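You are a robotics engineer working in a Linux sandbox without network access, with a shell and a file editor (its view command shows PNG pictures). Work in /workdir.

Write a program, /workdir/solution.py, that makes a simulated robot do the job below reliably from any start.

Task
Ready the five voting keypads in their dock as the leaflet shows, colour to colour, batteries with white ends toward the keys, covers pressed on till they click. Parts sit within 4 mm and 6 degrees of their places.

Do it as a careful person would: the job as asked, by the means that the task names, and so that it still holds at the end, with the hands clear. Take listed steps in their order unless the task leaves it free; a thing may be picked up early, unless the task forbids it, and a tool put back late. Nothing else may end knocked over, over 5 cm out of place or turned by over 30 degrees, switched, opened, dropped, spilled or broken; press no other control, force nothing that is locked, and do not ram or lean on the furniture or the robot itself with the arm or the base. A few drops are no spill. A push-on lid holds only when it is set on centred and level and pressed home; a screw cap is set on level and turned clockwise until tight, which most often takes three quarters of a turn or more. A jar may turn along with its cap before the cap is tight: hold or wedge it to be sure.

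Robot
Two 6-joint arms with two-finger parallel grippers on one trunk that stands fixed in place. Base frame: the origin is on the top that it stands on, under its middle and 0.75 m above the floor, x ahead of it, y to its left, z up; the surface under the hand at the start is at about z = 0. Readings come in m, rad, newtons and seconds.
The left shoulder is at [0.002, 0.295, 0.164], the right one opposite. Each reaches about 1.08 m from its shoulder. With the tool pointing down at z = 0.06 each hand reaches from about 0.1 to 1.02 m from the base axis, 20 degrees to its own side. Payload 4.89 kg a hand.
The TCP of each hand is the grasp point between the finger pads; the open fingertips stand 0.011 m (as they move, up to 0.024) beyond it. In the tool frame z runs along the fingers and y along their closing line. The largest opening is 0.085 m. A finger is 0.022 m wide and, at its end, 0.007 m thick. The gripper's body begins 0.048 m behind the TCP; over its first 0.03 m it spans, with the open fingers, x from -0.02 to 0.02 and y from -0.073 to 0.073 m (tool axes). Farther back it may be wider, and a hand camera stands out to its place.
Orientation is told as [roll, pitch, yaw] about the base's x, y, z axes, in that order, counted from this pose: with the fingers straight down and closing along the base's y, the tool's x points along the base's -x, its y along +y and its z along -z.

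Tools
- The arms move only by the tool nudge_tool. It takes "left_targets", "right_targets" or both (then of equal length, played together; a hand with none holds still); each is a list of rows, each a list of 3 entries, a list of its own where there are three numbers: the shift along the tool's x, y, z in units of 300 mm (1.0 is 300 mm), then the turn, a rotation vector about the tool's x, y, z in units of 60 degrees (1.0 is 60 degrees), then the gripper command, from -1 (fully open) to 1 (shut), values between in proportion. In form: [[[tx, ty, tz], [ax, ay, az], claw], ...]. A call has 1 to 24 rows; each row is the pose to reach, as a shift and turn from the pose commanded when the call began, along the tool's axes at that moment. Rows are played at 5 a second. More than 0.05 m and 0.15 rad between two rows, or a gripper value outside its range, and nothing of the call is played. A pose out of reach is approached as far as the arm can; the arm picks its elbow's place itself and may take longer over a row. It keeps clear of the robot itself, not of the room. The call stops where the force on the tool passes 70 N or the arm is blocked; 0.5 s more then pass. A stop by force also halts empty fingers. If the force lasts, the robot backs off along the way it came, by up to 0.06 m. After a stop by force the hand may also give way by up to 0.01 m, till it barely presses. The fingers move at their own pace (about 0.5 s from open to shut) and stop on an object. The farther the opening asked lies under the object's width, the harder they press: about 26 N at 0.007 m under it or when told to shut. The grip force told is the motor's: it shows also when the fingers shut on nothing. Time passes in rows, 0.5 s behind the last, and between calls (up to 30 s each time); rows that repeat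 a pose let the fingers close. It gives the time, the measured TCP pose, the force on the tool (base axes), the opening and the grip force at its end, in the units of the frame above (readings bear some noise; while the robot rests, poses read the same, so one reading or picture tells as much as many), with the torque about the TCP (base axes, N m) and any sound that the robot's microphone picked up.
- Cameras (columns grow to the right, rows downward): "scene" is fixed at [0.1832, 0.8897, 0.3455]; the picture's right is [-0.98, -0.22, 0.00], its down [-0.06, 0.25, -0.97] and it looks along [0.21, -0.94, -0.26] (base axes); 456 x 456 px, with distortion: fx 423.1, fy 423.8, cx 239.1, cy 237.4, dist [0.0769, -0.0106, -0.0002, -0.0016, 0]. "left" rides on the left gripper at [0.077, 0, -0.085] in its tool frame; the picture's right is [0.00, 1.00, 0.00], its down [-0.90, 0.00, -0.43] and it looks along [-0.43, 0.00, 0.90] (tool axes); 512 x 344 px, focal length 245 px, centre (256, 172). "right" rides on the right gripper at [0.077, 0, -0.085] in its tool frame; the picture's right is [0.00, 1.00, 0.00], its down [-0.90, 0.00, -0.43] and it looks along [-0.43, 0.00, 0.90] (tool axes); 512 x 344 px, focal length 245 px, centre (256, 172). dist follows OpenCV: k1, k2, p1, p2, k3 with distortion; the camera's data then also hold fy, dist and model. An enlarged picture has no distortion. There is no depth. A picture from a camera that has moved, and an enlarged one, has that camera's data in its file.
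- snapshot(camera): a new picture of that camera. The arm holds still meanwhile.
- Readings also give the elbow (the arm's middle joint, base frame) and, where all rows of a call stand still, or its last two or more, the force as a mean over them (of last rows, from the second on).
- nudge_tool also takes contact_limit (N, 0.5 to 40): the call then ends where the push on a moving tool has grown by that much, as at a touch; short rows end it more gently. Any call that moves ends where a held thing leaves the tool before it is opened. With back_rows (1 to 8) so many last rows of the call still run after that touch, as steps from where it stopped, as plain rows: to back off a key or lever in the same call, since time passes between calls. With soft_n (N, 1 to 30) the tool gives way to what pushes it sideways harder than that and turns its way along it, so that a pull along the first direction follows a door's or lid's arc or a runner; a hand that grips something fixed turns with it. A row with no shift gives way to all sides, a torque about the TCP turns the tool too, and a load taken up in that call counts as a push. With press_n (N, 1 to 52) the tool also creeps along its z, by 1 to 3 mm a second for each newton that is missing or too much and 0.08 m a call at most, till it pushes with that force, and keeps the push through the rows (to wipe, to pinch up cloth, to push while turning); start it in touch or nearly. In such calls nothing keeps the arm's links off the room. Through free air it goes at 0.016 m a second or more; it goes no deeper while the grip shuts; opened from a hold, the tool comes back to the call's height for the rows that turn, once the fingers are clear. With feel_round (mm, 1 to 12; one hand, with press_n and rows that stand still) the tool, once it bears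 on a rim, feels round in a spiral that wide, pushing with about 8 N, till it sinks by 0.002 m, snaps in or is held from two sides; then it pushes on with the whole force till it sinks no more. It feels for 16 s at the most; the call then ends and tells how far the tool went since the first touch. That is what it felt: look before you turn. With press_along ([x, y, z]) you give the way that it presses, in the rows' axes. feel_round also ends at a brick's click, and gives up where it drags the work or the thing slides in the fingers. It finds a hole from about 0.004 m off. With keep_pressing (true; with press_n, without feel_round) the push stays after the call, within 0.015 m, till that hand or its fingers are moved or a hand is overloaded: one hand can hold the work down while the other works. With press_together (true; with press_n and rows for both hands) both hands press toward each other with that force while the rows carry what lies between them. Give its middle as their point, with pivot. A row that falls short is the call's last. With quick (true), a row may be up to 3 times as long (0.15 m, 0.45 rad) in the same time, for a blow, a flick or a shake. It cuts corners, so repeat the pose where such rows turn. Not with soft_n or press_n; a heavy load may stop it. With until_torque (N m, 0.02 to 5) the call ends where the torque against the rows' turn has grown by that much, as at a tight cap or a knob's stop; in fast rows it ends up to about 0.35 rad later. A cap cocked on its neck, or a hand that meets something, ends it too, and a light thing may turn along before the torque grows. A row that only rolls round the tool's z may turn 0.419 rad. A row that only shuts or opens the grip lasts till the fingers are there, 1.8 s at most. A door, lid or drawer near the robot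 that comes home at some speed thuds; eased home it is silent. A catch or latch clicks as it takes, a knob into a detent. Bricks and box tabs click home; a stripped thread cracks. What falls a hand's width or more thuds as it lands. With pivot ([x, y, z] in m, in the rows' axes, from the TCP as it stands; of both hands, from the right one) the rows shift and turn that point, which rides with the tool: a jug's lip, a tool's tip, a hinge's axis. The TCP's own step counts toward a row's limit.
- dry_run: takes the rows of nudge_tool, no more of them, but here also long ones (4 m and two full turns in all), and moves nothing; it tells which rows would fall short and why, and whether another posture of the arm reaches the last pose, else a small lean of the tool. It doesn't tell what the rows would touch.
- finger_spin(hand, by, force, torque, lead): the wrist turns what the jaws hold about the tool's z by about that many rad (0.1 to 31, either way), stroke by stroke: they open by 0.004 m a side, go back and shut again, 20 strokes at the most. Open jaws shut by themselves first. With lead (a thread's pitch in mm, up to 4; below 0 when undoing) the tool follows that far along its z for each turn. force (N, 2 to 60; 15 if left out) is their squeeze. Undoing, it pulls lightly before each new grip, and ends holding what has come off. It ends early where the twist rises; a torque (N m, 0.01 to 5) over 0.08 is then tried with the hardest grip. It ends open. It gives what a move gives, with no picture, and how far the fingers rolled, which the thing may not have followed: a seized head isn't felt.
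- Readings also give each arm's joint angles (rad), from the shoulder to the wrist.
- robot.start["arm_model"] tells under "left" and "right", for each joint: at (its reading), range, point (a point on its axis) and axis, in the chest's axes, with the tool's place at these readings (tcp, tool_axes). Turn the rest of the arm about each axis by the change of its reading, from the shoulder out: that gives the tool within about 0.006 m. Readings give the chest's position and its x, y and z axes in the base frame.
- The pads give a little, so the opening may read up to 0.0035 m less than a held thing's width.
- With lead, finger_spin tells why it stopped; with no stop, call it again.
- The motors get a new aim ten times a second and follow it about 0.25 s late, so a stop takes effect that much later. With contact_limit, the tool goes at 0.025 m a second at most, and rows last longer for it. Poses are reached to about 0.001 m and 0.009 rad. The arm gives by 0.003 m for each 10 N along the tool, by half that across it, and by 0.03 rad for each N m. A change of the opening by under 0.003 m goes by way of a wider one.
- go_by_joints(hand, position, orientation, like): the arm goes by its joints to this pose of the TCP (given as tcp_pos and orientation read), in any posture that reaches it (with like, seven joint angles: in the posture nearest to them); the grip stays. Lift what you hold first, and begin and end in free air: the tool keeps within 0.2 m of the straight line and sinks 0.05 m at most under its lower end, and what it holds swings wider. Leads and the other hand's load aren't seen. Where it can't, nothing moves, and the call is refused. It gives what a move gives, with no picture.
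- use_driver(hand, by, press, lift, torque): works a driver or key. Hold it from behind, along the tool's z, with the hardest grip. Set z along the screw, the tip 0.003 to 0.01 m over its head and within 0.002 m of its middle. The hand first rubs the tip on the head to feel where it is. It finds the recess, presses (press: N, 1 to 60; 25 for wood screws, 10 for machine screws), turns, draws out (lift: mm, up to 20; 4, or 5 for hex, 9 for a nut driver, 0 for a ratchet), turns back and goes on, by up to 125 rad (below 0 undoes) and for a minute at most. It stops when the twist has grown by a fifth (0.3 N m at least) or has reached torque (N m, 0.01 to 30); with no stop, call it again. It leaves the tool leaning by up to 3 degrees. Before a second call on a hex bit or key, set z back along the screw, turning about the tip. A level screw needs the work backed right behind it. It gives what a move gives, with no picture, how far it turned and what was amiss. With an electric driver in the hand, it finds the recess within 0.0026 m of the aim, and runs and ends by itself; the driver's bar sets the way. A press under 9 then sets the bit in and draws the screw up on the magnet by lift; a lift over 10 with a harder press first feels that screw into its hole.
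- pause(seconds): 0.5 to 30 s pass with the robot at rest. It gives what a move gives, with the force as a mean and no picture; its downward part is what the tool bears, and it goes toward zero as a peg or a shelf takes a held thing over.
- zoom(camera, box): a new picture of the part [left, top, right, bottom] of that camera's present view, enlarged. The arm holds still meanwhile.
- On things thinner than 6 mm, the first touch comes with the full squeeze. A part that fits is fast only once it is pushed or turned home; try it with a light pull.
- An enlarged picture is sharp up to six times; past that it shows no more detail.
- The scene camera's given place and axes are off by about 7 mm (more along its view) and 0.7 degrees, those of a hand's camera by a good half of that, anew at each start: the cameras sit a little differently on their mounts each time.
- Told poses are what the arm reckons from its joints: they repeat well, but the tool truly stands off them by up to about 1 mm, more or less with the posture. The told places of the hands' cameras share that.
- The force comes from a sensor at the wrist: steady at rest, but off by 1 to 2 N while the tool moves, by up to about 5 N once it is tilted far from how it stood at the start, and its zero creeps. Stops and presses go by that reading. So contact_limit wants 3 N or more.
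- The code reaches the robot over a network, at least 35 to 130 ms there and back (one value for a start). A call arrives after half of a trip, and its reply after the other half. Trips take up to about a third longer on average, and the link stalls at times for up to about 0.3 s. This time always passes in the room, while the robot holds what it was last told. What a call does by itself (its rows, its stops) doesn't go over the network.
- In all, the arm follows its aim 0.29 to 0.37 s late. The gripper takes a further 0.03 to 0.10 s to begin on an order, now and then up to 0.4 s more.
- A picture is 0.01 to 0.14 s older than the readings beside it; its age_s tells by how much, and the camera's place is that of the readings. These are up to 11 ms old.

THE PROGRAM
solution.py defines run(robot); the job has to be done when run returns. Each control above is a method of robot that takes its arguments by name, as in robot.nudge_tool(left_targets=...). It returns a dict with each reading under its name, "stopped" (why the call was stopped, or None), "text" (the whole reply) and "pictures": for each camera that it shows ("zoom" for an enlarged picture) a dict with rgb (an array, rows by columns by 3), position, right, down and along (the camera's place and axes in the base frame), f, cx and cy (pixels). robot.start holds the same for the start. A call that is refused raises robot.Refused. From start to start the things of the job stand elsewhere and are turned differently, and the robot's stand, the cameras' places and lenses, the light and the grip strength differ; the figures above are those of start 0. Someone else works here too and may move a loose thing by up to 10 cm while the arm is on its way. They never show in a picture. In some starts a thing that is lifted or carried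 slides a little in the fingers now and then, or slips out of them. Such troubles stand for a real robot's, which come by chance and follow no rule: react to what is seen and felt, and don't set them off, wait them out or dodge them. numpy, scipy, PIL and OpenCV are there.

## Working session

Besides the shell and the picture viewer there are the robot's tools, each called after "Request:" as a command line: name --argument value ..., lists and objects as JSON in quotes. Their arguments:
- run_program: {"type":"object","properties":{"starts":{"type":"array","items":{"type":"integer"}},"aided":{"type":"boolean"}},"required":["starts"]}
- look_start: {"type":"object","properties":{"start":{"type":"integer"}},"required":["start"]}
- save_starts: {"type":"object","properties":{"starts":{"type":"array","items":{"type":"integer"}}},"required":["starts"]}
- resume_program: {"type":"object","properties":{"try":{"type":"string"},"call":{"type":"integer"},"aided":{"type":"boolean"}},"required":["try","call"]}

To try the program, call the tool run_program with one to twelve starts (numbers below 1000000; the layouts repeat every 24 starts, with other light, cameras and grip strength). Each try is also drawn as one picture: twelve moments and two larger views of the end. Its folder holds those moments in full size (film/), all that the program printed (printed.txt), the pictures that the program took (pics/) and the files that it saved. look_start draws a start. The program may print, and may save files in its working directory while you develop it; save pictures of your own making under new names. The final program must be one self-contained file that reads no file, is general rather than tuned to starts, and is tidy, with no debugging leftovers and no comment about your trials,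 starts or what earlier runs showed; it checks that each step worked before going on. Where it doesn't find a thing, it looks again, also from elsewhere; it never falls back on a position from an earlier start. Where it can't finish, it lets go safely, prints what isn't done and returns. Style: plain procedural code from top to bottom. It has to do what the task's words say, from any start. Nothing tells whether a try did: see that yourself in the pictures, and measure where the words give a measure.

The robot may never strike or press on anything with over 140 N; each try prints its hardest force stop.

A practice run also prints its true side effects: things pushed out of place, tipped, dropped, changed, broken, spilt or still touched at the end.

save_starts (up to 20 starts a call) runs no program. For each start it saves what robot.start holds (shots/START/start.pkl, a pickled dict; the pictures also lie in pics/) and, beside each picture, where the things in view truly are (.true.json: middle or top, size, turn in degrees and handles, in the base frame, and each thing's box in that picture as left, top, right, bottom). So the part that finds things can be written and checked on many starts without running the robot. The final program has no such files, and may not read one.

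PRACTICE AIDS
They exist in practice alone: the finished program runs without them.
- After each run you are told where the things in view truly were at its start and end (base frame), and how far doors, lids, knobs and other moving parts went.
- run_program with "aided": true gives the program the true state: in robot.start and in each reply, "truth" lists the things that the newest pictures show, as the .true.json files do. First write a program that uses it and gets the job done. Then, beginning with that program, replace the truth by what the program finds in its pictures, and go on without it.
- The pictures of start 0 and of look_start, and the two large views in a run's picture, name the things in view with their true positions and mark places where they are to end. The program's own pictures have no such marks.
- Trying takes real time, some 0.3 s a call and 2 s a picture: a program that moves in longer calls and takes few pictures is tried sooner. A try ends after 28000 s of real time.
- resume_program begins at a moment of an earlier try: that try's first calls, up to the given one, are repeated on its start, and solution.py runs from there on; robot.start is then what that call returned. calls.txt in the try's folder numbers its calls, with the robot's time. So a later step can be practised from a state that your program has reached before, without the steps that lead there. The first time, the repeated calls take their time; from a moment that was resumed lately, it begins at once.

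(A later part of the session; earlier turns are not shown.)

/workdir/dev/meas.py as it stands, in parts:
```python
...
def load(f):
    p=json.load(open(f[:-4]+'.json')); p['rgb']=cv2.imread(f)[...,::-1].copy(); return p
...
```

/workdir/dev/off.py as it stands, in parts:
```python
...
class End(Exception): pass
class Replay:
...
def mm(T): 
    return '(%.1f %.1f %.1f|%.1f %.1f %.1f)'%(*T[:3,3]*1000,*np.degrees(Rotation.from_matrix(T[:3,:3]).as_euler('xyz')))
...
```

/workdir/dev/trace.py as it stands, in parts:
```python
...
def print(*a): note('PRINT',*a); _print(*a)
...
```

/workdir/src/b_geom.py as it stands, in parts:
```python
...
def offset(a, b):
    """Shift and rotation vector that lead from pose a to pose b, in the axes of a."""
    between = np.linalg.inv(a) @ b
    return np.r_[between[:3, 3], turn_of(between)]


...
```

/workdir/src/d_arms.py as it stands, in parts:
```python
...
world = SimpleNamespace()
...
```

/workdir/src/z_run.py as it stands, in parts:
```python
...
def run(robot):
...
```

```bash
cd /workdir; cat src/c_vision.py
```

```text
# ---------------------------------------------------------------- pictures

def make_view(picture, pose, gains):
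    """A picture with its camera's pose (x right, y down, z ahead) and its colour planes."""
    view = SimpleNamespace(raw=picture["rgb"], pose=pose, f=picture["f"],
                           centre=np.array([picture["cx"], picture["cy"]]) - 0.5,
                           hidden=np.zeros(picture["rgb"].shape[:2], np.uint8))
    develop(view, gains)
    return view


def develop(view, gains):
    """Work out a view's colours, with these gains against its camera's colour cast."""
    view.rgb, view.planes = cv2.GaussianBlur(np.float32(view.raw * gains), (0, 0), 0.7), {}
    view.hue, view.saturation, view.value = cv2.split(cv2.cvtColor(cv2.GaussianBlur(view.rgb, (0, 0), 0.8),
                                                                   cv2.COLOR_RGB2HSV))


def project(view, points):
    local = (np.asarray(points) - view.pose[:3, 3]) @ view.pose[:3, :3]
    return local[..., :2] / np.maximum(local[..., 2:], MM) * view.f + view.centre


def on_plane(view, pixels, z):
    rays = np.c_[(pixels - view.centre) / view.f, np.ones(len(pixels))] @ view.pose[:3, :3].T
    return view.pose[:3, 3] + rays * (z - view.pose[2, 3]) / np.minimum(rays[:, 2:], -0.05)


def pixel_size(view, point):
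    return np.linalg.norm(point - view.pose[:3, 3]) / view.f


def in_sight(view, pixels, margin=2):
    rows, columns = view.hue.shape
    u, v = np.round(pixels).astype(int).T
    inside = (u >= margin) & (u < columns - margin) & (v >= margin) & (v < rows - margin)
    return inside & (view.hidden[np.clip(v, 0, rows - 1), np.clip(u, 0, columns - 1)] == 0)


def hide(view, points, mask=None):
    """Mark the outline of these points as covered, in the view's own mask or in the given one."""
    outline = np.clip(project(view, points), -5000, 5000).astype(np.int32)
    cv2.fillConvexPoly(view.hidden if mask is None else mask, cv2.convexHull(outline), 1)


def plane(view, name, unshaded=False):
    """How white each pixel is, or how much it has of the named colour, with or without light and shade."""
    if (name, unshaded) not in view.planes:
        if name == "white":
            image = view.rgb.min(axis=2)
        else:
            tint = cv2.cvtColor(np.float32([[[HUES[name][0] % 360, 1, 1]]]), cv2.COLOR_HSV2RGB)[0, 0]
            tint -= tint.mean()
            image = view.rgb @ (tint / np.linalg.norm(tint)) * (100 / (view.value + 5) if unshaded else 1)
        view.planes[name, unshaded] = image
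    return view.planes[name, unshaded]


def sample(image, pixels):
    pixels = np.float32(pixels).reshape(-1, pixels.shape[-2], 2)
    return cv2.remap(image, pixels, None, cv2.INTER_CUBIC, borderMode=cv2.BORDER_REPLICATE)


def colour_mask(view, colour, saturation, breadth=1):
    middle, spread, _ = HUES[colour]
    return ((abs((view.hue - middle + 180) % 360 - 180) < spread * breadth) & (view.saturation > saturation)
            & (view.value * view.saturation > 9))


def patch_pixels(view, pose, x0, x1, y0, y1, z):
    """Where a grid on a flat patch of a part shows in the picture."""
    grid = [(x, y, z) for x in np.linspace(x0, x1, 9) for y in np.linspace(y0, y1, 7)]
    return project(view, carry(pose, grid))


def patch_values(view, image, pose, *patch):
    pixels = patch_pixels(view, pose, *patch)
    u, v = np.round(pixels[in_sight(view, pixels)]).astype(int).T
    return image[v, u] if len(u) else np.zeros(1)


# ---------------------------------------------------------------- fitting outlines to edges

def rectangle(shade, x0, x1, y0, y1, z, sides="xXyY", hole=False):
    """Points on a rectangle's sides (given in mm), their tangents, and the way into the shade."""
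    ends = {"x": ((x0, y0), (x0, y1), (1, 0)), "X": ((x1, y0), (x1, y1), (-1, 0)),
            "y": ((x0, y0), (x1, y0), (0, 1)), "Y": ((x0, y1), (x1, y1), (0, -1))}
    rows = []
    for start, end, inward in (np.array(ends[side], float) for side in sides):
        length = np.linalg.norm(end - start)
        tangent = (end - start) / length
        for along in np.linspace(2.2, length - 2.2, int(np.clip(length / 3, 3, 16))):
            rows.append([*(start + tangent * along) * MM, z * MM, *tangent, 0, *(-inward if hole else inward), 0])
    return shade, np.array(rows)


def dock_edges():
    return [rectangle(colour, TAG_X / MM - 7.35, TAG_X / MM + 7.35, y / MM - 25, y / MM + 25, 18.2)
            for colour, y in BAY_Y.items()]


def bay_edges():
    return [rectangle("white", BAY_X / MM - 69, BAY_X / MM + 69, y / MM - 25.9, y / MM + 25.9, 18, hole=True)
            for y in BAY_Y.values()]


def keypad_edges(colour):
    keys = [rectangle("white", x, x + 10.15, y, y + 16.1, 27) for x in (5.75, 20.27, 34.8) for y in (-18.05, 1.95)]
    return keys + [rectangle("white", 49.2, 62.5, -18.15, 18.15, 26.55),
                   rectangle(colour, 0, 67.7, -24.7, 24.7, 25, "XyY"),
                   rectangle(colour, -60, -8.25, -17.05, 17.05, 19.1, hole=True),
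                   rectangle(colour, -67.9, 0, -24.9, 24.9, 14.35, "xyY")]


def cover_edges(colour, eye):
    """The outline as it shows from eye, a point in the cover's frame: the foot of near sides, the top of far ones."""
    outs = np.outer(eye[:2] / SIZE["cover"][:2], (-1, 1)).flat
    return [rectangle(colour, -31.8, 31.8, -24.8, 24.8, 0.2 if out > 0.5 else 10.3, side)
            for side, out in zip("xXyY", outs)]


def battery_edges(eye):
    """The teal sleeve and the start of the white end as they show from eye, a point in the battery's frame."""
    axis = np.array([0, 0, BATTERY_R])
    sight = (eye - axis)[1:]
    facing, half = np.arctan2(sight[1], sight[0]), np.arccos(BATTERY_R / np.linalg.norm(sight))

    def out(angle):
        return np.array([0, np.cos(angle), np.sin(angle)])

    def ring(x, radius, middle, count):
        return [[*(axis + out(angle) * radius + (x, 0, 0)), *out(angle + np.pi / 2), 1, 0, 0]
                for angle in middle + np.linspace(-0.8, 0.8, count)]

    sides = [[*(axis + out(angle) * BATTERY_R + (x, 0, 0)), 1, 0, 0, *-out(angle)]
             for angle in (facing - half, facing + half) for x in np.linspace(-22, 9.5, 14) * MM]
    foot = ring(-24.8 * MM, 6.5 * MM, facing + (np.pi if eye[0] < -25 * MM else 0), 7)
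    return [("teal", np.array(sides + foot)), ("white", np.array(ring(WHITE_FROM, 7.3 * MM, facing, 14)))]


def edges_of(kind, colour, view, pose):
    eye = carry(np.linalg.inv(pose), view.pose[:3, 3])
    if kind == "battery":
        return battery_edges(eye)
    if kind == "keypad":
        return keypad_edges(colour)
    if kind == "cover":
        return cover_edges(colour, eye)
    return dock_edges() + (bay_edges() if kind == "empty dock" else [])


def match_edges(view, pose, edges, reach, unshaded=False):
    """Seek each edge point up to reach from where the pose puts it.

    Returns the points that were found, their pixels, their normals, and how many were in sight.
    """
    radius = max(reach / pixel_size(view, pose[:3, 3]), 1.8)
    steps = np.arange(-radius - 1.5, radius + 1.6, 0.5)
    found, looked = [np.zeros((0, 7))], 0
    for shade, rows in edges:
        points = rows[:, :3]
        pixels = project(view, carry(pose, points))
        tangent = project(view, carry(pose, points + rows[:, 3:6] * 0.1 * MM)) - pixels
        inward = project(view, carry(pose, points + rows[:, 6:9] * 0.1 * MM)) - pixels
        tangent /= np.linalg.norm(tangent, axis=1, keepdims=True) + 1e-12
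        normal = tangent[:, ::-1] * (1, -1)
        normal *= np.where((normal * inward).sum(axis=1, keepdims=True) < 0, -1, 1)
        across = pixels[:, None] + normal[:, None] * steps[:, None]
        image = plane(view, shade, unshaded)
        profile = np.mean([sample(image, across + tangent[:, None] * k) for k in (-1.5, 0, 1.5)], axis=0)
        slope, at = profile[:, 2:] - profile[:, :-2], steps[1:-1]
        peaks = (slope[:, 1:-1] >= slope[:, :-2]) & (slope[:, 1:-1] > slope[:, 2:])
        score = np.where(peaks, slope[:, 1:-1], 0) * np.exp(-0.5 * (at[1:-1] / radius) ** 2)
        best, each = score.argmax(axis=1) + 1, np.arange(len(points))
        before, peak, after = (slope[each, best + k] for k in (-1, 0, 1))
        place = at[best] + 0.25 * (before - after) / np.minimum(before - 2 * peak + after, -1e-6)
        seen = in_sight(view, pixels, 4)
        good = seen & (score.max(axis=1) > 1.2)
        found.append(np.c_[points, pixels + normal * place[:, None], normal][good])
        looked += seen.sum()
    found = np.vstack(found)
    return found[:, :3], found[:, 3:5], found[:, 5:], looked


def edge_gaps(view, pose, match):
    """How far each found edge lies from the model's, in pixels."""
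    points, pixels, normals, _ = match
    return ((project(view, carry(pose, points)) - pixels) * normals).sum(axis=1)


def robust_gaps(views, pose, matches, scales):
    """All gaps in units of their scale, with the wide ones toned down."""
    gaps = np.concatenate([edge_gaps(view, pose, match) / scale for view, match, scale in zip(views, matches, scales)])
    return np.sign(gaps) * np.sqrt(np.log1p(gaps ** 2))


def agreement(view, pose, match):
    """The share of the edge points in sight that lie on an edge of the picture."""
    near = max(0.35 * MM / pixel_size(view, pose[:3, 3]), 0.8)
    return (abs(edge_gaps(view, pose, match)) < near).sum() / max(match[3], 25)


def fit_pose(views, kind, colour, guess, slack, reach=3 * MM):
    """Refine a thing's pose on the edges in views; returns it with its worst agreement.

    slack tells how far the guess may be off, along and about the thing's own axes.
    """
    pivot = guess @ frame((0, 0, SIZE[kind.split()[-1]][2] / 2))
    back = np.linalg.inv(pivot) @ guess
    slack, step, pose = np.asarray(slack), np.zeros(6), guess
    for share in (1, 0.7, 0.4, 0.25, 0.15):
        unshaded = kind in ("battery", "cover") and share > 0.3
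        matches = [match_edges(view, pose, edges_of(kind, colour, view, pose), reach * share, unshaded)
                   for view in views]
        scales = [max(0.25 * reach * share / pixel_size(view, pose[:3, 3]), 0.5) for view in views]

        def misfit(trial):
            return np.r_[robust_gaps(views, shifted(pivot, trial * slack) @ back, matches, scales), trial]

        step = least_squares(misfit, step, method="lm", max_nfev=120).x
        pose = shifted(pivot, step * slack) @ back
    return pose, min(agreement(view, pose, match) for view, match in zip(views, matches))


# ---------------------------------------------------------------- finding things

def blobs(view, colour):
    """Outlines of the patches of a colour that lie wholly in sight, from bold to pale cuts."""
    for saturation in HUES[colour][2]:
        mask = colour_mask(view, colour, saturation).astype(np.uint8)
        mask = cv2.morphologyEx(mask, cv2.MORPH_CLOSE, np.ones((3, 3), np.uint8))
        mask = cv2.morphologyEx(mask, cv2.MORPH_OPEN, np.ones((3, 3), np.uint8))
        for contour in cv2.findContours(mask, cv2.RETR_EXTERNAL, cv2.CHAIN_APPROX_NONE)[0]:
            if len(contour) > 30 and in_sight(view, contour[:, 0], 1).mean() > 0.97:
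                yield cv2.convexHull(contour)[:, 0].astype(float)


def ground_rectangle(view, outline, z):
    """Middle, length, width and heading of the rectangle round an outline laid onto height z."""
    middle, (length, width), degrees = cv2.minAreaRect(np.float32(on_plane(view, outline, z)[:, :2]))
    if length < width:
        length, width, degrees = width, length, degrees + 90
    return np.array(middle), length, width, np.radians(degrees)


def fit_outline(view, outline, points, guess):
    """Slide and turn a solid until its silhouette matches an outline; returns pose and misfit."""
    angles = np.linspace(0, 2 * np.pi, 24, endpoint=False)
    ways = np.array([np.cos(angles), np.sin(angles)])
    extent = (outline @ ways).max(axis=0) + 0.5
    scale = pixel_size(view, guess[:3, 3]) / MM

    def pose_at(step):
        return guess @ level(*step[:3] * MM, step[3] / 50)

    def misfit(step):
        return np.r_[((project(view, carry(pose_at(step), points)) @ ways).max(axis=0) - extent) * scale, step[2] / 3]

    best = least_squares(misfit, np.zeros(4), method="lm", max_nfev=60)
    return pose_at(best.x), np.sqrt(np.mean(best.fun ** 2)) * MM


def whiteness(view, pose, *patch):
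    return np.mean(patch_values(view, plane(view, "white"), pose, *np.array(patch) * MM))


def guess_battery(view, outline):
    middle, length, width, yaw = ground_rectangle(view, outline, 0.011)
    if not (0.029 < length < 0.052 and 0.009 < width < 0.021):
        return []
    return [level(*middle, 0.004, yaw + flip) @ frame((6.6 * MM, 0, 0)) for flip in (0, np.pi)]


def guess_box(view, outline):
    """Kind and rough pose of a keypad or cover with this outline, if it is one."""
    middle, length, width, yaw = ground_rectangle(view, outline, 0.015)
    if 0.115 < length < 0.18 and 0.04 < width < 0.09:
        poses = [level(*middle, 0.003, yaw + flip) for flip in (0, np.pi)]
        kind, poses = "keypad", [max(poses, key=lambda pose: whiteness(view, pose, 10, 60, -15, 15, 26))]
    elif 0.052 < length < 0.09 and 0.04 < width < 0.075:
        kind, poses = "cover", [level(*middle, 0.003, yaw + flip) for flip in (0, np.pi / 2)]
    else:
        return None, None
    pose, misfit = min((fit_outline(view, outline, corners(kind), pose) for pose in poses), key=lambda fit: fit[1])
    return (kind, pose) if misfit < 3.5 * MM else (None, None)


def white_end_shows(view, pose):
    """How much more the +x end of a battery looks like a white cap than the ground behind it."""
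    white = plane(view, "white")

    def capped(middle):
        cap, left, right = (np.median(patch_values(view, white, pose, *np.array([middle - 3, middle + 3, *rest]) * MM))
                            for rest in ((-2.5, 2.5, 13.5), (8, 9.5, 7), (-9.5, -8, 7)))
        return (2 * cap - min(left, right)) / (np.median(white) + 10)

    return capped(17.5) - capped(-31)


def resting(kind, pose):
    """How a thing at this place lies on the table and the boards, and whether it may be tipped over an edge."""
    flat = level(*carry(pose, (0, 0, SIZE[kind][2] / 2))[:2], 0, yaw_of(pose))
    half_x, half_y, height = SIZE[kind] / (2, 2, 1)
    across = [0] if kind == "battery" else np.linspace(-half_y, half_y, 13)
    base = np.array([(x, y, 0) for x in np.linspace(-half_x, half_x, 33) for y in across])
    prisms = np.array([TABLE] + [[*board[:6], BOARD_Z] for board in world.boards])
    ground = np.where(level_gaps(carry(flat, base), prisms) < 0, prisms[:, 6:], 0).max(axis=0)
    if ground[(abs(base[:, :2]) <= (0.4 * half_x, 0.4 * half_y)).all(axis=1)].min() == ground.max():
        return raised(flat, ground.max()), False
    weight_x = 8 * MM if kind == "keypad" else 0
    slopes = (-0.35, 0.35), (0, 0) if kind == "battery" else (-0.35, 0.35)
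    z, rise_x, rise_y = linprog((1, weight_x, 0), -np.c_[np.ones(len(base)), base[:, :2]], -ground,
                                bounds=((0, None), *slopes)).x
    return flat @ frame((0, 0, z + height / 2), (rise_y, -rise_x, 0)) @ frame((0, 0, -height / 2)), True


def make_thing(kind, colour, pose, quality, fallen):
    """A part on the table. A fallen one may lie askew or on top of others."""
    return SimpleNamespace(kind=kind, colour=colour, pose=pose, quality=quality, fallen=fallen, seated=False)


def fit_resting(view, kind, colour, pose):
    """Fit a loose thing to a view, taking its height and slope from what it lies on."""
    for reach in (5 * MM, 2 * MM):
        middle = carry(pose, (0, 0, SIZE[kind][2] / 2))
        pose, tipped = resting(kind, pose)
        sight = middle - view.pose[:3, 3]
        pose[:2, 3] += sight[:2] / sight[2] * (pose[2, 3] + SIZE[kind][2] / 2 - middle[2])
        height, slope = (1.2 * MM, 0.05) if tipped else (0.5 * MM, 0.003)
        slack = (1e-4, 1e-4, slope, 0.15) if kind == "battery" else (height, slope, slope, 0.1)
        pose, quality = fit_pose([view], kind, colour, pose, (4 * MM, 4 * MM, *slack), reach)
    return pose, quality


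def best_fit(fit, guess):
    """The best of a fit's results from guess and from beside it, since shading can pass for an end of a part."""
    best = fit(guess)
    for x, y in ((3, 0), (-3, 0), (0, 2), (0, -2)):
        if 0.4 < best[1] < 0.88:
            best = max(best, fit(best[0] @ frame((x * MM, y * MM, 0))), key=lambda result: result[1])
    return best


def fit_lying(view, kind, colour, guess):
    return make_thing(kind, colour, *best_fit(lambda pose: fit_resting(view, kind, colour, pose), guess), fallen=False)


def plausible(view, kind, colour, pose):
    """Whether a fitted part is coloured where it should be, and a battery white at the right end."""
    (length, width), middle = PATCH[kind]
    x0, x1 = (-0.066, -0.003) if kind == "keypad" else (middle - 0.42 * length, middle + 0.42 * length)
    coloured = colour_mask(view, colour, 0.8 * HUES[colour][2][2])
    filled = patch_values(view, coloured, pose, x0, x1, -0.35 * width, 0.35 * width, 0.75 * SIZE[kind][2]).mean()
    return filled > (0.25 if kind == "keypad" else 0.8) and (kind != "battery" or white_end_shows(view, pose) > 0)


def things_in(view):
    """All keypads, covers and batteries that lie wholly in the view."""
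    things = []
    for colour in HUES:
        for outline in blobs(view, colour):
            if colour == "teal":
                kind, poses = "battery", guess_battery(view, outline)
                pose = max(poses, key=lambda pose: white_end_shows(view, pose), default=None)
            else:
                kind, pose = guess_box(view, outline)
            if pose is None or any(thing.kind == kind and thing.quality > 0.8 and
                                   overlap(thing, make_thing(kind, colour, pose, 0, False)) for thing in things):
                continue
            thing = fit_lying(view, kind, colour, pose)
            if thing.quality > 0.5 and plausible(view, kind, colour, thing.pose):
                things.append(thing)
    return distinct(things)


def overlap(a, b):
    """Whether two sightings of one colour take up the same place."""
    middles = [carry(thing.pose, (PATCH[thing.kind][1], 0, SIZE[thing.kind][2] / 2)) for thing in (a, b)]
    return a.colour == b.colour and np.linalg.norm(middles[0] - middles[1]) < (0.0115 if a.kind == "battery" else 0.05)


def distinct(things):
    """Of several sightings of one thing, keep the best. Half a keypad can pass for a cover."""
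    kept = []
    for thing in sorted(things, key=lambda thing: (thing.kind != "keypad", -thing.quality)):
        if not any(overlap(thing, other) or (thing.kind != "battery" and name_of(thing) == name_of(other))
                   for other in kept):
            kept.append(thing)
    return kept


def name_of(thing):
    return "battery" if thing.kind == "battery" else f"{thing.colour} {thing.kind}"


def from_above(view, image, chart, z):
    """An image laid onto the level plane at height z, and where on that chart the view sees the plane."""
    steps = (np.arange(chart.count) - (chart.count - 1) / 2) * chart.cell
    x, y = np.meshgrid(steps + chart.middle[0], steps + chart.middle[1])
    pixels = project(view, np.c_[x.ravel(), y.ravel(), np.full(x.size, z)])
    shown, laid = in_sight(view, pixels), np.zeros(x.size, np.float32)
    u, v = np.round(pixels[shown]).astype(int).T
    laid[shown] = image[v, u]
    return laid.reshape(x.shape), shown.reshape(x.shape)


def best_rectangle(scores, chart, size, rim=0.0):
    """The rectangle that covers the highest scores on a chart, with low ones in a rim round it.

    Returns its merit, its mean score, its pose, and its corners on the chart.
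    """
    centre = (chart.count - 1) / 2

    def best_at(degrees):
        turn = cv2.getRotationMatrix2D((centre, centre), degrees, 1)
        turned = cv2.warpAffine(scores, turn, scores.shape)
        inner, outer = (cv2.blur(turned, tuple(int((side + extra) / chart.cell) | 1 for side in size))
                        for extra in (0, 2 * rim))
        _, merit, _, place = cv2.minMaxLoc(2 * inner - outer)
        return merit, inner[place[::-1]], degrees, tuple(cv2.invertAffineTransform(turn) @ (*place, 1))

    rough = max(best_at(degrees) for degrees in range(-90, 90, 5))[2]
    merit, mean, degrees, place = max(best_at(rough + change) for change in np.arange(-3, 3.1, 0.75))
    pose = level(*chart.middle + (np.array(place) - centre) * chart.cell, 0, np.radians(degrees))
    return merit, mean, pose, np.int32(cv2.boxPoints((place, np.array(size) / chart.cell, degrees)))


def dock_in(views):
    """The dock's rough pose from the row of its colour tags, or None."""
    tags = []
    for view in views:
        for colour in COLOURS:
            for outline in blobs(view, colour):
                middle, length, width, yaw = ground_rectangle(view, outline, SIZE["dock"][2])
                if 0.042 < length < 0.058 and 0.007 < width < 0.021:
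                    tags.append((colour, middle, yaw))
    best, best_count = None, 2
    for first, second in ((a, b) for a in tags for b in tags if BAY_Y[a[0]] > BAY_Y[b[0]]):
        across = first[1] - second[1]
        if abs(np.linalg.norm(across) - BAY_Y[first[0]] + BAY_Y[second[0]]) > 0.01:
            continue
        pose = level(*first[1], 0, np.arctan2(-across[0], across[1])) @ frame((-TAG_X, -BAY_Y[first[0]], 0))
        count = len({colour for colour, middle, yaw in tags if abs(np.cos(yaw - yaw_of(pose))) < 0.25
                     and np.linalg.norm(carry(pose, (TAG_X, BAY_Y[colour], 0))[:2] - middle) < 0.009})
        count += np.linalg.norm(across) * (count > 2)
        if count > best_count:
            best, best_count = pose, count
    return best
```

```bash
cd /workdir; cat dev/off.py show.py; python3 - <<'EOF'
import pickle
s,L=pickle.load(open('runs/021_start167/log.pkl','rb'))
print([(i+1,n) for i,(n,k,r) in enumerate(L[:265]) if n in('zoom','snapshot') and k['camera']=='left'])
EOF
grep -h CAL runs/0{19,20,21}_start*/notes.txt | cut -c1-70
```

```text
import sys,pickle,json,time,glob
exec(''.join(open(f).read() for f in sorted(glob.glob('/workdir/src/[a-y]_*.py'))))
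np.set_printoptions(precision=3,suppress=True,linewidth=200)
def told(p):
    T=np.eye(4); T[:3,:3]=Rotation.from_matrix(np.array([p['right'],p['down'],p['along']]).T).as_matrix(); T[:3,3]=p['position']; return T
def truth(s):
    th={}
    for c in ['scene','left','right']:
        for t in json.load(open(f'/workdir/shots/{s%24}/pics/000_{c}.true.json'))['things']: th[(t['name'],tuple(t['centre']))]=t
    return list(th.values())
def canvas(view,gain=1.5,sc=1):
    return cv2.resize(np.clip(view.rgb*gain,0,255).astype(np.uint8),None,fx=sc,fy=sc,interpolation=cv2.INTER_CUBIC)
def paint(im,view,kind,colour,pose,text='',col=(255,0,255)):
    sc=im.shape[1]/view.hue.shape[1]
    for sh,rows in edges_of(kind,colour,view,pose):
        px=project(view,carry(pose,rows[:,:3]))
        for q in (px[in_sight(view,px)]+.5)*sc-.5: cv2.circle(im,tuple(np.round(q*16).astype(int).tolist()),12,col,-1,cv2.LINE_AA,4)
    if text: cv2.putText(im,text,tuple((project(view,carry(pose,(.025,0,.01)))*sc).astype(int).tolist()),0,.4,(255,255,0),1)
class End(Exception): pass
class Replay:
    class Refused(Exception): pass
    def __init__(s,d,upto=None):
        s.start,s.log=pickle.load(open(d+'/log.pkl','rb')); s.i=0; s.upto=upto or len(s.log)
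    def __getattr__(s,n):
        def g(**k):
            if s.i>=s.upto: raise End()
            m,kk,r=s.log[s.i]; s.i+=1
            if m!=n: raise End('diverged at %d: %s vs %s'%(s.i-1,m,n))
            return r
        return g
def mm(T): 
    return '(%.1f %.1f %.1f|%.1f %.1f %.1f)'%(*T[:3,3]*1000,*np.degrees(Rotation.from_matrix(T[:3,:3]).as_euler('xyz')))
def pics(d):
    st,L=pickle.load(open(d+'/log.pkl','rb'))
    return [(i,list(r['pictures'].values())[0]) for i,(n,k,r) in enumerate(L) if n in('zoom','snapshot')]
def sheet(ims,cols,out='/workdir/tmp/a.png',sc=1):
    ims=list(ims)
    while len(ims)%cols: ims.append(ims[0]*0)
    im=np.vstack([np.hstack(ims[i:i+cols]) for i in range(0,len(ims),cols)])[...,::-1]
    cv2.imwrite(out,im if sc==1 else cv2.resize(im,None,fx=sc,fy=sc,interpolation=cv2.INTER_AREA if sc<1 else cv2.INTER_CUBIC))
def label(im,t):
    im=np.ascontiguousarray(im); cv2.putText(im,str(t),(4,16),0,.55,(0,255,255),2); return im

def load_cache(name):
    c=pickle.load(open('/workdir/cache/%s.pkl'%name,'rb')); views=[]
    for f in c['views']:
        v=make_view(f['pic'],f['vpose'],1); v.hidden=np.unpackbits(f['hidden'])[:v.hue.size].reshape(v.hue.shape).copy(); v.tool=f['tool']; v.index=f['i']; views.append(v)
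    world.boards,world.dock,world.leaflet,world.fixtures=c['boards'],c['dock'],c['leaflet'],c['fixtures']
    world.arms=[SimpleNamespace(**a) for a in c['arms']]; world.things=[]; world.balked=[]; world.busy=world.arms[0]
    world.seats=[SimpleNamespace(kind=k,colour=col,side=s,shade='teal' if k=='battery' else col,thing=None,tries=0,doubts=0,pressed=False) for k,s in (("keypad", 0), ("battery", 1), ("battery", -1), ("cover", 0)) for col in COLOURS]
    for half in (views[:len(views)//2],views[len(views)//2:]):
        g=colour_gains(half)
        for v in half: develop(v,g); v.gains=g
    return views

def load_fits(what,kind=None):
    for f in sorted(glob.glob('/workdir/fits/*.pkl')):
        for r in pickle.load(open(f,'rb')):
            t=r['thing'] if r['what']=='hover' else r['load'].thing
            if r['what']==what and kind in (None,t.kind):
                v=make_view(r['pic'],r['vpose'],1); v.hidden=np.unpackbits(r['hidden'])[:v.hue.size].reshape(v.hue.shape).copy(); v.tool=r['tool']
                if what=='load': v.hidden[:]=0; hide_fingers(v,r['load'].width)
                world.boards,world.dock,world.things=r['boards'],r['dock'],r['things']; r['tag']='%s:%d'%(r['run'][9:],r['i'])
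                yield r,v,t
# show.py RUN_DIR cols scale call-indices|a:b
exec(open('/workdir/dev/off.py').read())
P=pics(sys.argv[1]); want=[]
for a in sys.argv[4:]:
    want+=list(range(*map(int,a.split(':')))) if ':' in a else [int(a)]
sheet([label(np.clip(p['rgb']*(125/p['rgb'].mean()),0,255).astype(np.uint8),i) for i,p in P if i in want or not want],int(sys.argv[2]),sc=float(sys.argv[3]))
[(39, 'zoom'), (41, 'zoom'), (43, 'snapshot'), (45, 'zoom'), (47, 'zoom'), (49, 'snapshot'), (51, 'zoom'), (52, 'zoom'), (54, 'zoom'), (55, 'zoom'), (57, 'zoom'), (58, 'zoom'), (61, 'zoom'), (63, 'zoom'), (65, 'snapshot'), (67, 'zoom'), (69, 'zoom'), (71, 'snapshot'), (73, 'zoom'), (74, 'zoom'), (76, 'zoom'), (77, 'zoom'), (79, 'zoom'), (80, 'zoom'), (83, 'zoom'), (85, 'zoom'), (87, 'snapshot'), (89, 'zoom'), (91, 'zoom'), (93, 'snapshot'), (95, 'zoom'), (96, 'zoom'), (98, 'zoom'), (99, 'zoom'), (101, 'zoom'), (102, 'zoom'), (142, 'zoom'), (144, 'zoom'), (146, 'snapshot'), (148, 'zoom'), (150, 'zoom'), (152, 'snapshot'), (154, 'zoom'), (155, 'zoom'), (157, 'zoom'), (158, 'zoom'), (160, 'zoom'), (161, 'zoom'), (164, 'zoom'), (166, 'zoom'), (168, 'snapshot'), (170, 'zoom'), (172, 'zoom'), (174, 'snapshot'), (176, 'zoom'), (177, 'zoom'), (179, 'zoom'), (180, 'zoom'), (182, 'zoom'), (183, 'zoom'), (186, 'zoom'), (188, 'zoom'), (190, 'snapshot'), (192, 'zoom'), (194, 'zoom'), (196, 'snapshot'), (198, 'zoom'), (199, 'zoom'), (201, 'zoom'), (202, 'zoom'), (204, 'zoom'), (205, 'zoom'), (245, 'zoom'), (247, 'zoom'), (249, 'snapshot'), (251, 'zoom'), (253, 'zoom'), (255, 'snapshot'), (257, 'zoom'), (258, 'zoom'), (260, 'zoom'), (261, 'zoom'), (263, 'zoom'), (264, 'zoom')]
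[31] CAL right [-4.15 -0.8  -2.49 -1.25 12.4  -2.67] (340.4 69.2 -0.8|
[53] CAL left [ 1.    4.93  0.04 -1.49 -2.92 12.96] (340.1 70.0 -1.0|0
[31] CAL right [-2.1   0.17 -4.62 -5.93  1.18  6.45] (349.8 74.4 -0.7|
[53] CAL left [-1.05 -3.19  4.46  2.02  1.1  -4.19] (350.5 74.6 -0.9|-
[29] CAL right [-1.1  -4.18 -5.17  0.06  5.87 -0.08] (305.6 55.5 -1.0|
[48] CAL left [  1.85   0.54  -0.    -1.43   3.98 -10.35] (304.9 56.2 
[31] CAL right [ -3.67   3.09  -2.91  -2.04 -10.24  -2.29] (340.6 70.3
[53] CAL left [ 3.68  2.13  1.55 -2.67 -0.46  6.  ] (340.8 70.0 -0.2|0
[31] CAL right [ 5.88  1.46 -2.46 -6.31  0.65  5.64] (339.1 69.5 -0.7|
[53] CAL left [ 0.39 -4.33  4.09  2.76  6.25  0.99] (340.1 69.9 -1.2|-
[31] CAL right [ 0.17  0.01  4.07  3.06  5.48 -4.29] (343.9 84.0 -0.8|
[53] CAL left [-1.33  1.4   1.01 -2.08  5.5   7.16] (343.3 84.7 -0.7|0
[31] CAL right [-4.53 -2.27 -5.74  1.3  -2.5  -2.9 ] (343.1 23.2 -1.0|
[52] CAL left [ 2.43 -1.05  3.52 -0.63 -5.78 -5.37] (342.9 23.2 -0.7|-
[31] CAL right [ -2.06  -0.41  -1.05 -10.11  -5.     2.83] (339.9 69.9
[53] CAL left [-2.51 -4.52  6.94 -0.24  0.82  2.77] (340.7 69.6 -0.7|-
[34] CAL right [-2.11  0.21 -0.22 -5.74 -5.26 -0.4 ] (289.9 119.8 -0.4
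[58] CAL left [ 0.21  0.13 -5.71  2.39 -2.04 -4.83] (290.4 120.1 -0.2|
[30] CAL right [-1.03 -2.11 -1.59  3.38  3.63 10.54] (274.4 84.8 -1.1|
[53] CAL left [-0.14  0.12 -4.   -5.61 -1.79 -0.89] (275.0 84.8 -0.8|-
[32] CAL right [-0.42  3.92 -2.58 -3.22  1.2  -4.88] (340.2 -30.0 -0.4
[53] CAL left [ 1.76 -2.93 -2.91 -1.18 -2.68 -6.23] (340.6 -30.8 -0.4|
[31] CAL right [-2.19  4.61  4.29 -9.91 -8.03  6.6 ] (339.2 70.2 -1.1|
[53] CAL left [ 2.39 -2.08 -3.92  1.45  4.63  7.93] (339.7 70.6 -0.5|0
[31] CAL right [ 4.1   0.62  6.78 -3.21  2.54 -7.68] (340.3 67.4 -0.6|
[53] CAL left [ 2.12 -0.34  8.44  7.38  7.85 -4.86] (341.1 66.6 -1.0|-
[31] CAL right [ 2.22 -4.39 -4.51 -5.27  6.99  0.4 ] (316.4 112.1 -0.9
[53] CAL left [ 3.27  0.77 -2.09 -0.15 -0.73  4.52] (315.9 113.1 -0.2|
[31] CAL right [ -0.39  -2.54  -1.85   1.5  -11.59   2.68] (319.0 116.
[53] CAL left [-4.85  0.37  2.79 -8.82  0.19  9.04] (319.4 116.3 -0.7|
[29] CAL right [ 0.8   1.33  3.96  5.75 -2.22  3.12] (444.9 20.4 -0.3|
[46] CAL left [ 1.11  5.04  4.18  1.71  3.02 -3.56] (445.1 20.5 -0.7|0
[34] CAL right [-2.09 -4.41  4.14  2.27  3.9  -4.79] (290.8 119.4 -0.4
[58] CAL left [ 3.29 -1.64 -5.59  0.41  2.45  1.68] (290.3 119.5 -0.1|
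[31] CAL right [ 4.41  0.29 -5.38  1.89  1.34  7.8 ] (340.0 69.8 -0.7|
[53] CAL left [ 3.37 -2.83  2.56 -1.53  2.74  9.23] (340.0 69.4 -0.9|-
[31] CAL right [-0.89  2.3   2.27 -5.79 -4.59  3.43] (340.3 69.8 -0.0|
[53] CAL left [ 7.   -4.09  0.33 10.79 -4.03 -2.16] (340.3 69.8 -0.2|-
[29] CAL right [-3.2  -1.58  6.56 -6.59  6.76 -0.79] (339.6 118.2 -1.0
[49] CAL left [ 3.74  2.49 -6.52  7.25  3.95  2.8 ] (339.5 118.6 -0.9|
[31] CAL right [-3.78  1.88 -3.72  3.27  3.67  6.02] (328.7 61.3 -1.0|
[53] CAL left [-3.47 -0.39  5.7  -0.47 -1.54  1.88] (329.1 61.4 -0.7|-
[35] CAL right [ 9.07  3.83 -4.86 -6.79 -4.34  4.87] (284.5 21.8 -0.4|
[60] CAL left [-3.73  2.5   3.36 -8.14 -0.62  4.31] (285.2 22.4 -0.6|-
[31] CAL right [-2.21  1.14 -0.66 -6.16 -3.61  6.03] (350.2 74.7 -0.9|
[53] CAL left [ 0.12 -0.18 -6.69 -2.6   6.02 -0.16] (349.6 74.4 -0.7|-
[31] CAL right [ 0.22 -1.14  2.06  4.59 -5.79  6.87] (339.8 -30.5 -1.1
[52] CAL left [ 4.66 -0.18  0.05 -1.09 -5.03 -2.79] (339.7 -30.3 -0.8|
[31] CAL right [-3.15  0.01  1.8  -3.33  1.14  2.9 ] (340.5 69.5 -1.3|
[53] CAL left [ 1.21  2.85  4.46 -0.71  1.39  2.74] (340.8 69.5 -0.6|-
[29] CAL right [ 2.51 -1.11 -6.42  0.16 -1.32  4.67] (306.1 56.1 -0.6|
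[48] CAL left [ 1.18  1.23 -1.63  0.45 -1.52 -2.88] (306.1 55.5 -0.5|0
[29] CAL right [ 2.38  0.2  -2.51 -0.99 -2.39  1.98] (400.6 56.4 -1.3|
[132] CAL right [-0.13  0.85  0.06  2.64 -0.47  1.53] (400.6 56.4 -1.0
[235] CAL right [-0.02 -0.21  0.19 -0.52  0.91 -1.69] (400.6 56.4 -1.3
[255] CAL left [-2.38  4.93  8.53 -6.37 -1.97  0.81] (401.1 56.6 -0.8|
```

```bash
cd /workdir; cat > tmp/c1.py <<'EOF'
exec(open('/workdir/dev/off.py').read())
exec(open('/workdir/src/z_run.py').read())
R=Replay('runs/021_start167',256)
CAL=[]
_fc=fit_camera
def fit_camera(arm,views,dock):
    eye=arm.eye
    r=_fc(arm,views,dock); print(R.i,arm.name,len(views),'rough',mm(dock),'->',mm(r[0]),'q %.2f'%r[1],offset(eye,arm.eye)*1000)
    CAL.append((R.i,arm.name,eye,[(v.raw,v.f,v.centre,v.anchor,v.hidden) for v in views],dock,world.dock)); return r
_di=dock_in
def dock_in(views):
    r=_di(views); print(R.i,' dock_in',len(views),None if r is None else mm(r)); return r
try: run(R)
except End as e: print('end',e)
pickle.dump(CAL,open('tmp/cal167.pkl','wb'))
EOF
OMP_NUM_THREADS=1 timeout 500 python3 tmp/c1.py; python3 show.py runs/021_start167 3 0.8 38:50
```

```text
17  dock_in 6 (401.2 54.6 0.0|0.0 0.0 -91.6)
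29  dock_in 6 (400.6 55.9 0.0|0.0 0.0 -91.6)
29 right 6 rough (400.6 55.9 0.0|0.0 0.0 -91.6) -> (400.6 56.4 -1.3|-0.1 0.1 -91.7) q 0.94 [ 2.379  0.203 -2.514 -0.986 -2.391  1.977]
49  dock_in 6 (406.8 66.3 0.0|0.0 0.0 -91.3)
49 left 6 rough (406.8 66.3 0.0|0.0 0.0 -91.3) -> (410.6 65.8 -4.6|0.0 0.2 -91.0) q 0.36 [ 6.619 -5.085  7.917 -5.33   0.686 -5.322]
58  dock_in 6 (392.1 58.0 0.0|0.0 0.0 -91.4)
71  dock_in 6 (407.1 66.0 0.0|0.0 0.0 -91.3)
71 left 6 rough (407.1 66.0 0.0|0.0 0.0 -91.3) -> (410.9 65.9 -4.2|0.0 0.2 -91.0) q 0.39 [ 6.835 -4.721  7.483 -4.888  0.478 -5.599]
80  dock_in 6 (391.7 58.3 0.0|0.0 0.0 -91.5)
93  dock_in 6 (407.0 66.1 0.0|0.0 0.0 -91.3)
93 left 6 rough (407.0 66.1 0.0|0.0 0.0 -91.3) -> (410.7 66.0 -4.2|0.0 0.1 -91.0) q 0.37 [ 6.768 -4.751  7.619 -4.562  0.831 -6.403]
102  dock_in 6 (391.6 57.9 0.0|0.0 0.0 -91.5)
Setback: the left camera could not be set by the dock.
120  dock_in 6 (402.3 57.3 0.0|0.0 0.0 -91.6)
132  dock_in 6 (400.8 56.2 0.0|0.0 0.0 -91.7)
132 right 6 rough (400.8 56.2 0.0|0.0 0.0 -91.7) -> (400.6 56.4 -1.0|-0.2 0.1 -91.8) q 0.96 [-0.133  0.846  0.064  2.639 -0.473  1.535]
152  dock_in 6 (407.0 66.1 0.0|0.0 0.0 -91.3)
152 left 6 rough (407.0 66.1 0.0|0.0 0.0 -91.3) -> (411.0 65.8 -3.9|-0.0 0.1 -90.9) q 0.36 [ 6.84  -4.987  7.257 -5.851  0.754 -6.937]
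161  dock_in 6 (391.9 58.1 0.0|0.0 0.0 -91.4)
174  dock_in 6 (407.2 66.1 0.0|0.0 0.0 -91.3)
174 left 6 rough (407.2 66.1 0.0|0.0 0.0 -91.3) -> (410.7 65.7 -3.9|-0.1 0.2 -91.6) q 0.34 [ 7.517 -4.631  7.383 -4.508 -4.299  2.386]
183  dock_in 6 (392.0 58.0 0.0|0.0 0.0 -91.3)
196  dock_in 6 (407.1 66.1 0.0|0.0 0.0 -91.3)
196 left 6 rough (407.1 66.1 0.0|0.0 0.0 -91.3) -> (411.1 66.0 -4.1|0.1 0.2 -90.6) q 0.37 [  6.423  -4.753   7.478  -4.703   3.872 -11.629]
205  dock_in 6 (392.1 57.8 0.0|0.0 0.0 -91.4)
Setback: the left camera could not be set by the dock.
223  dock_in 6 (402.4 57.3 0.0|0.0 0.0 -91.5)
235  dock_in 6 (400.3 56.5 0.0|0.0 0.0 -91.9)
235 right 6 rough (400.3 56.5 0.0|0.0 0.0 -91.9) -> (400.6 56.4 -1.3|-0.2 0.2 -91.7) q 0.98 [-0.025 -0.212  0.191 -0.517  0.907 -1.688]
255  dock_in 6 (399.6 47.8 0.0|0.0 0.0 -91.4)
255 left 6 rough (399.6 47.8 0.0|0.0 0.0 -91.4) -> (401.1 56.6 -0.8|-0.1 0.3 -91.4) q 0.98 [-2.38   4.925  8.53  -6.372 -1.967  0.809]
end 
```

View /workdir/tmp/a.png

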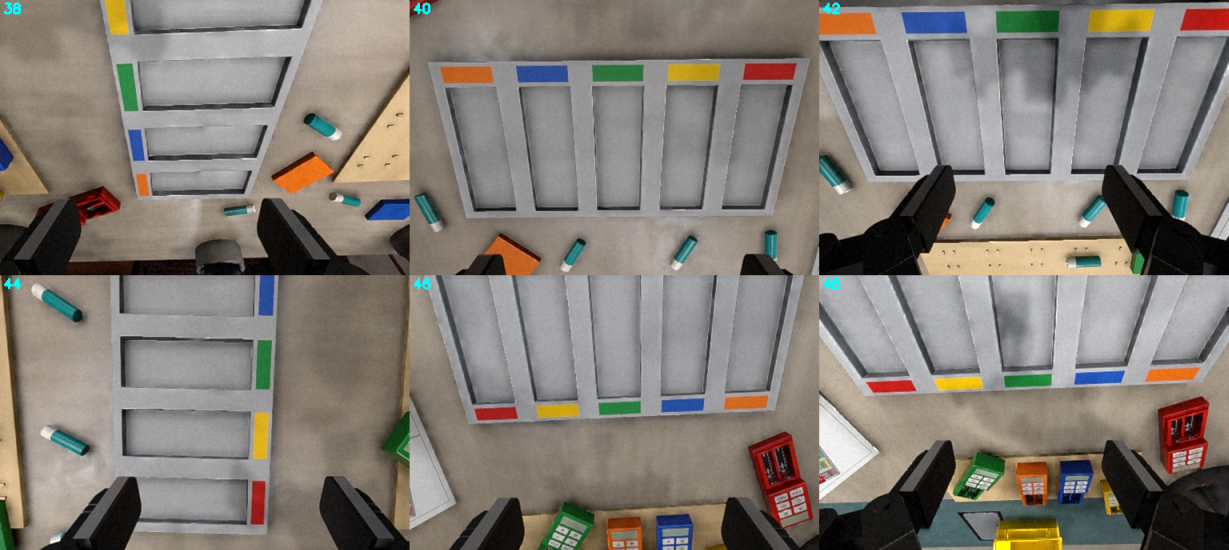

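```bash
cd /workdir; cat > tmp/c2.py <<'EOF'
exec(open('/workdir/dev/off.py').read())
exec(open('/workdir/src/z_run.py').read())
_fc=fit_camera
CAL=[]
def fit_camera(arm,views,dock):
    eye=arm.eye
    r=_fc(arm,views,dock)
    if r[1]>0.55: CAL.append((D,arm.name,eye,arm.eye,r[0],[(v.raw,v.f,v.centre,v.anchor,np.packbits(v.hidden)) for v in views]))
    if arm.name=='left' and r[1]>0.55: raise End()
    return r
for D in sorted(glob.glob('runs/02[01]_start*'))[int(sys.argv[1])::2]:
    R=Replay(D)
    try: run(R)
    except End as e: pass
    print(D,len(CAL),flush=True)
pickle.dump(CAL,open('tmp/cal%s.pkl'%sys.argv[1],'wb'))
EOF
(OMP_NUM_THREADS=1 timeout 550 python3 tmp/c2.py 0 > tmp/o0 2>&1 &  OMP_NUM_THREADS=1 timeout 550 python3 tmp/c2.py 1 > tmp/o1 2>&1; wait); tail -2 tmp/o0 tmp/o1 2>/dev/null || tail -n 2 tmp/o0 tmp/o1; ls -la tmp/cal*.pkl
```

```text
==> tmp/o0 <==
runs/021_start161 22
runs/021_start165 24

==> tmp/o1 <==
Setback: the left camera could not be set by the dock.
runs/021_start167 26
-rw-r--r-- 1 agent agent 79313773 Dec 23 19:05 tmp/cal0.pkl
-rw-r--r-- 1 agent agent 85922887 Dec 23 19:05 tmp/cal1.pkl
-rw-r--r-- 1 agent agent 42293605 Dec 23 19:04 tmp/cal167.pkl
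```

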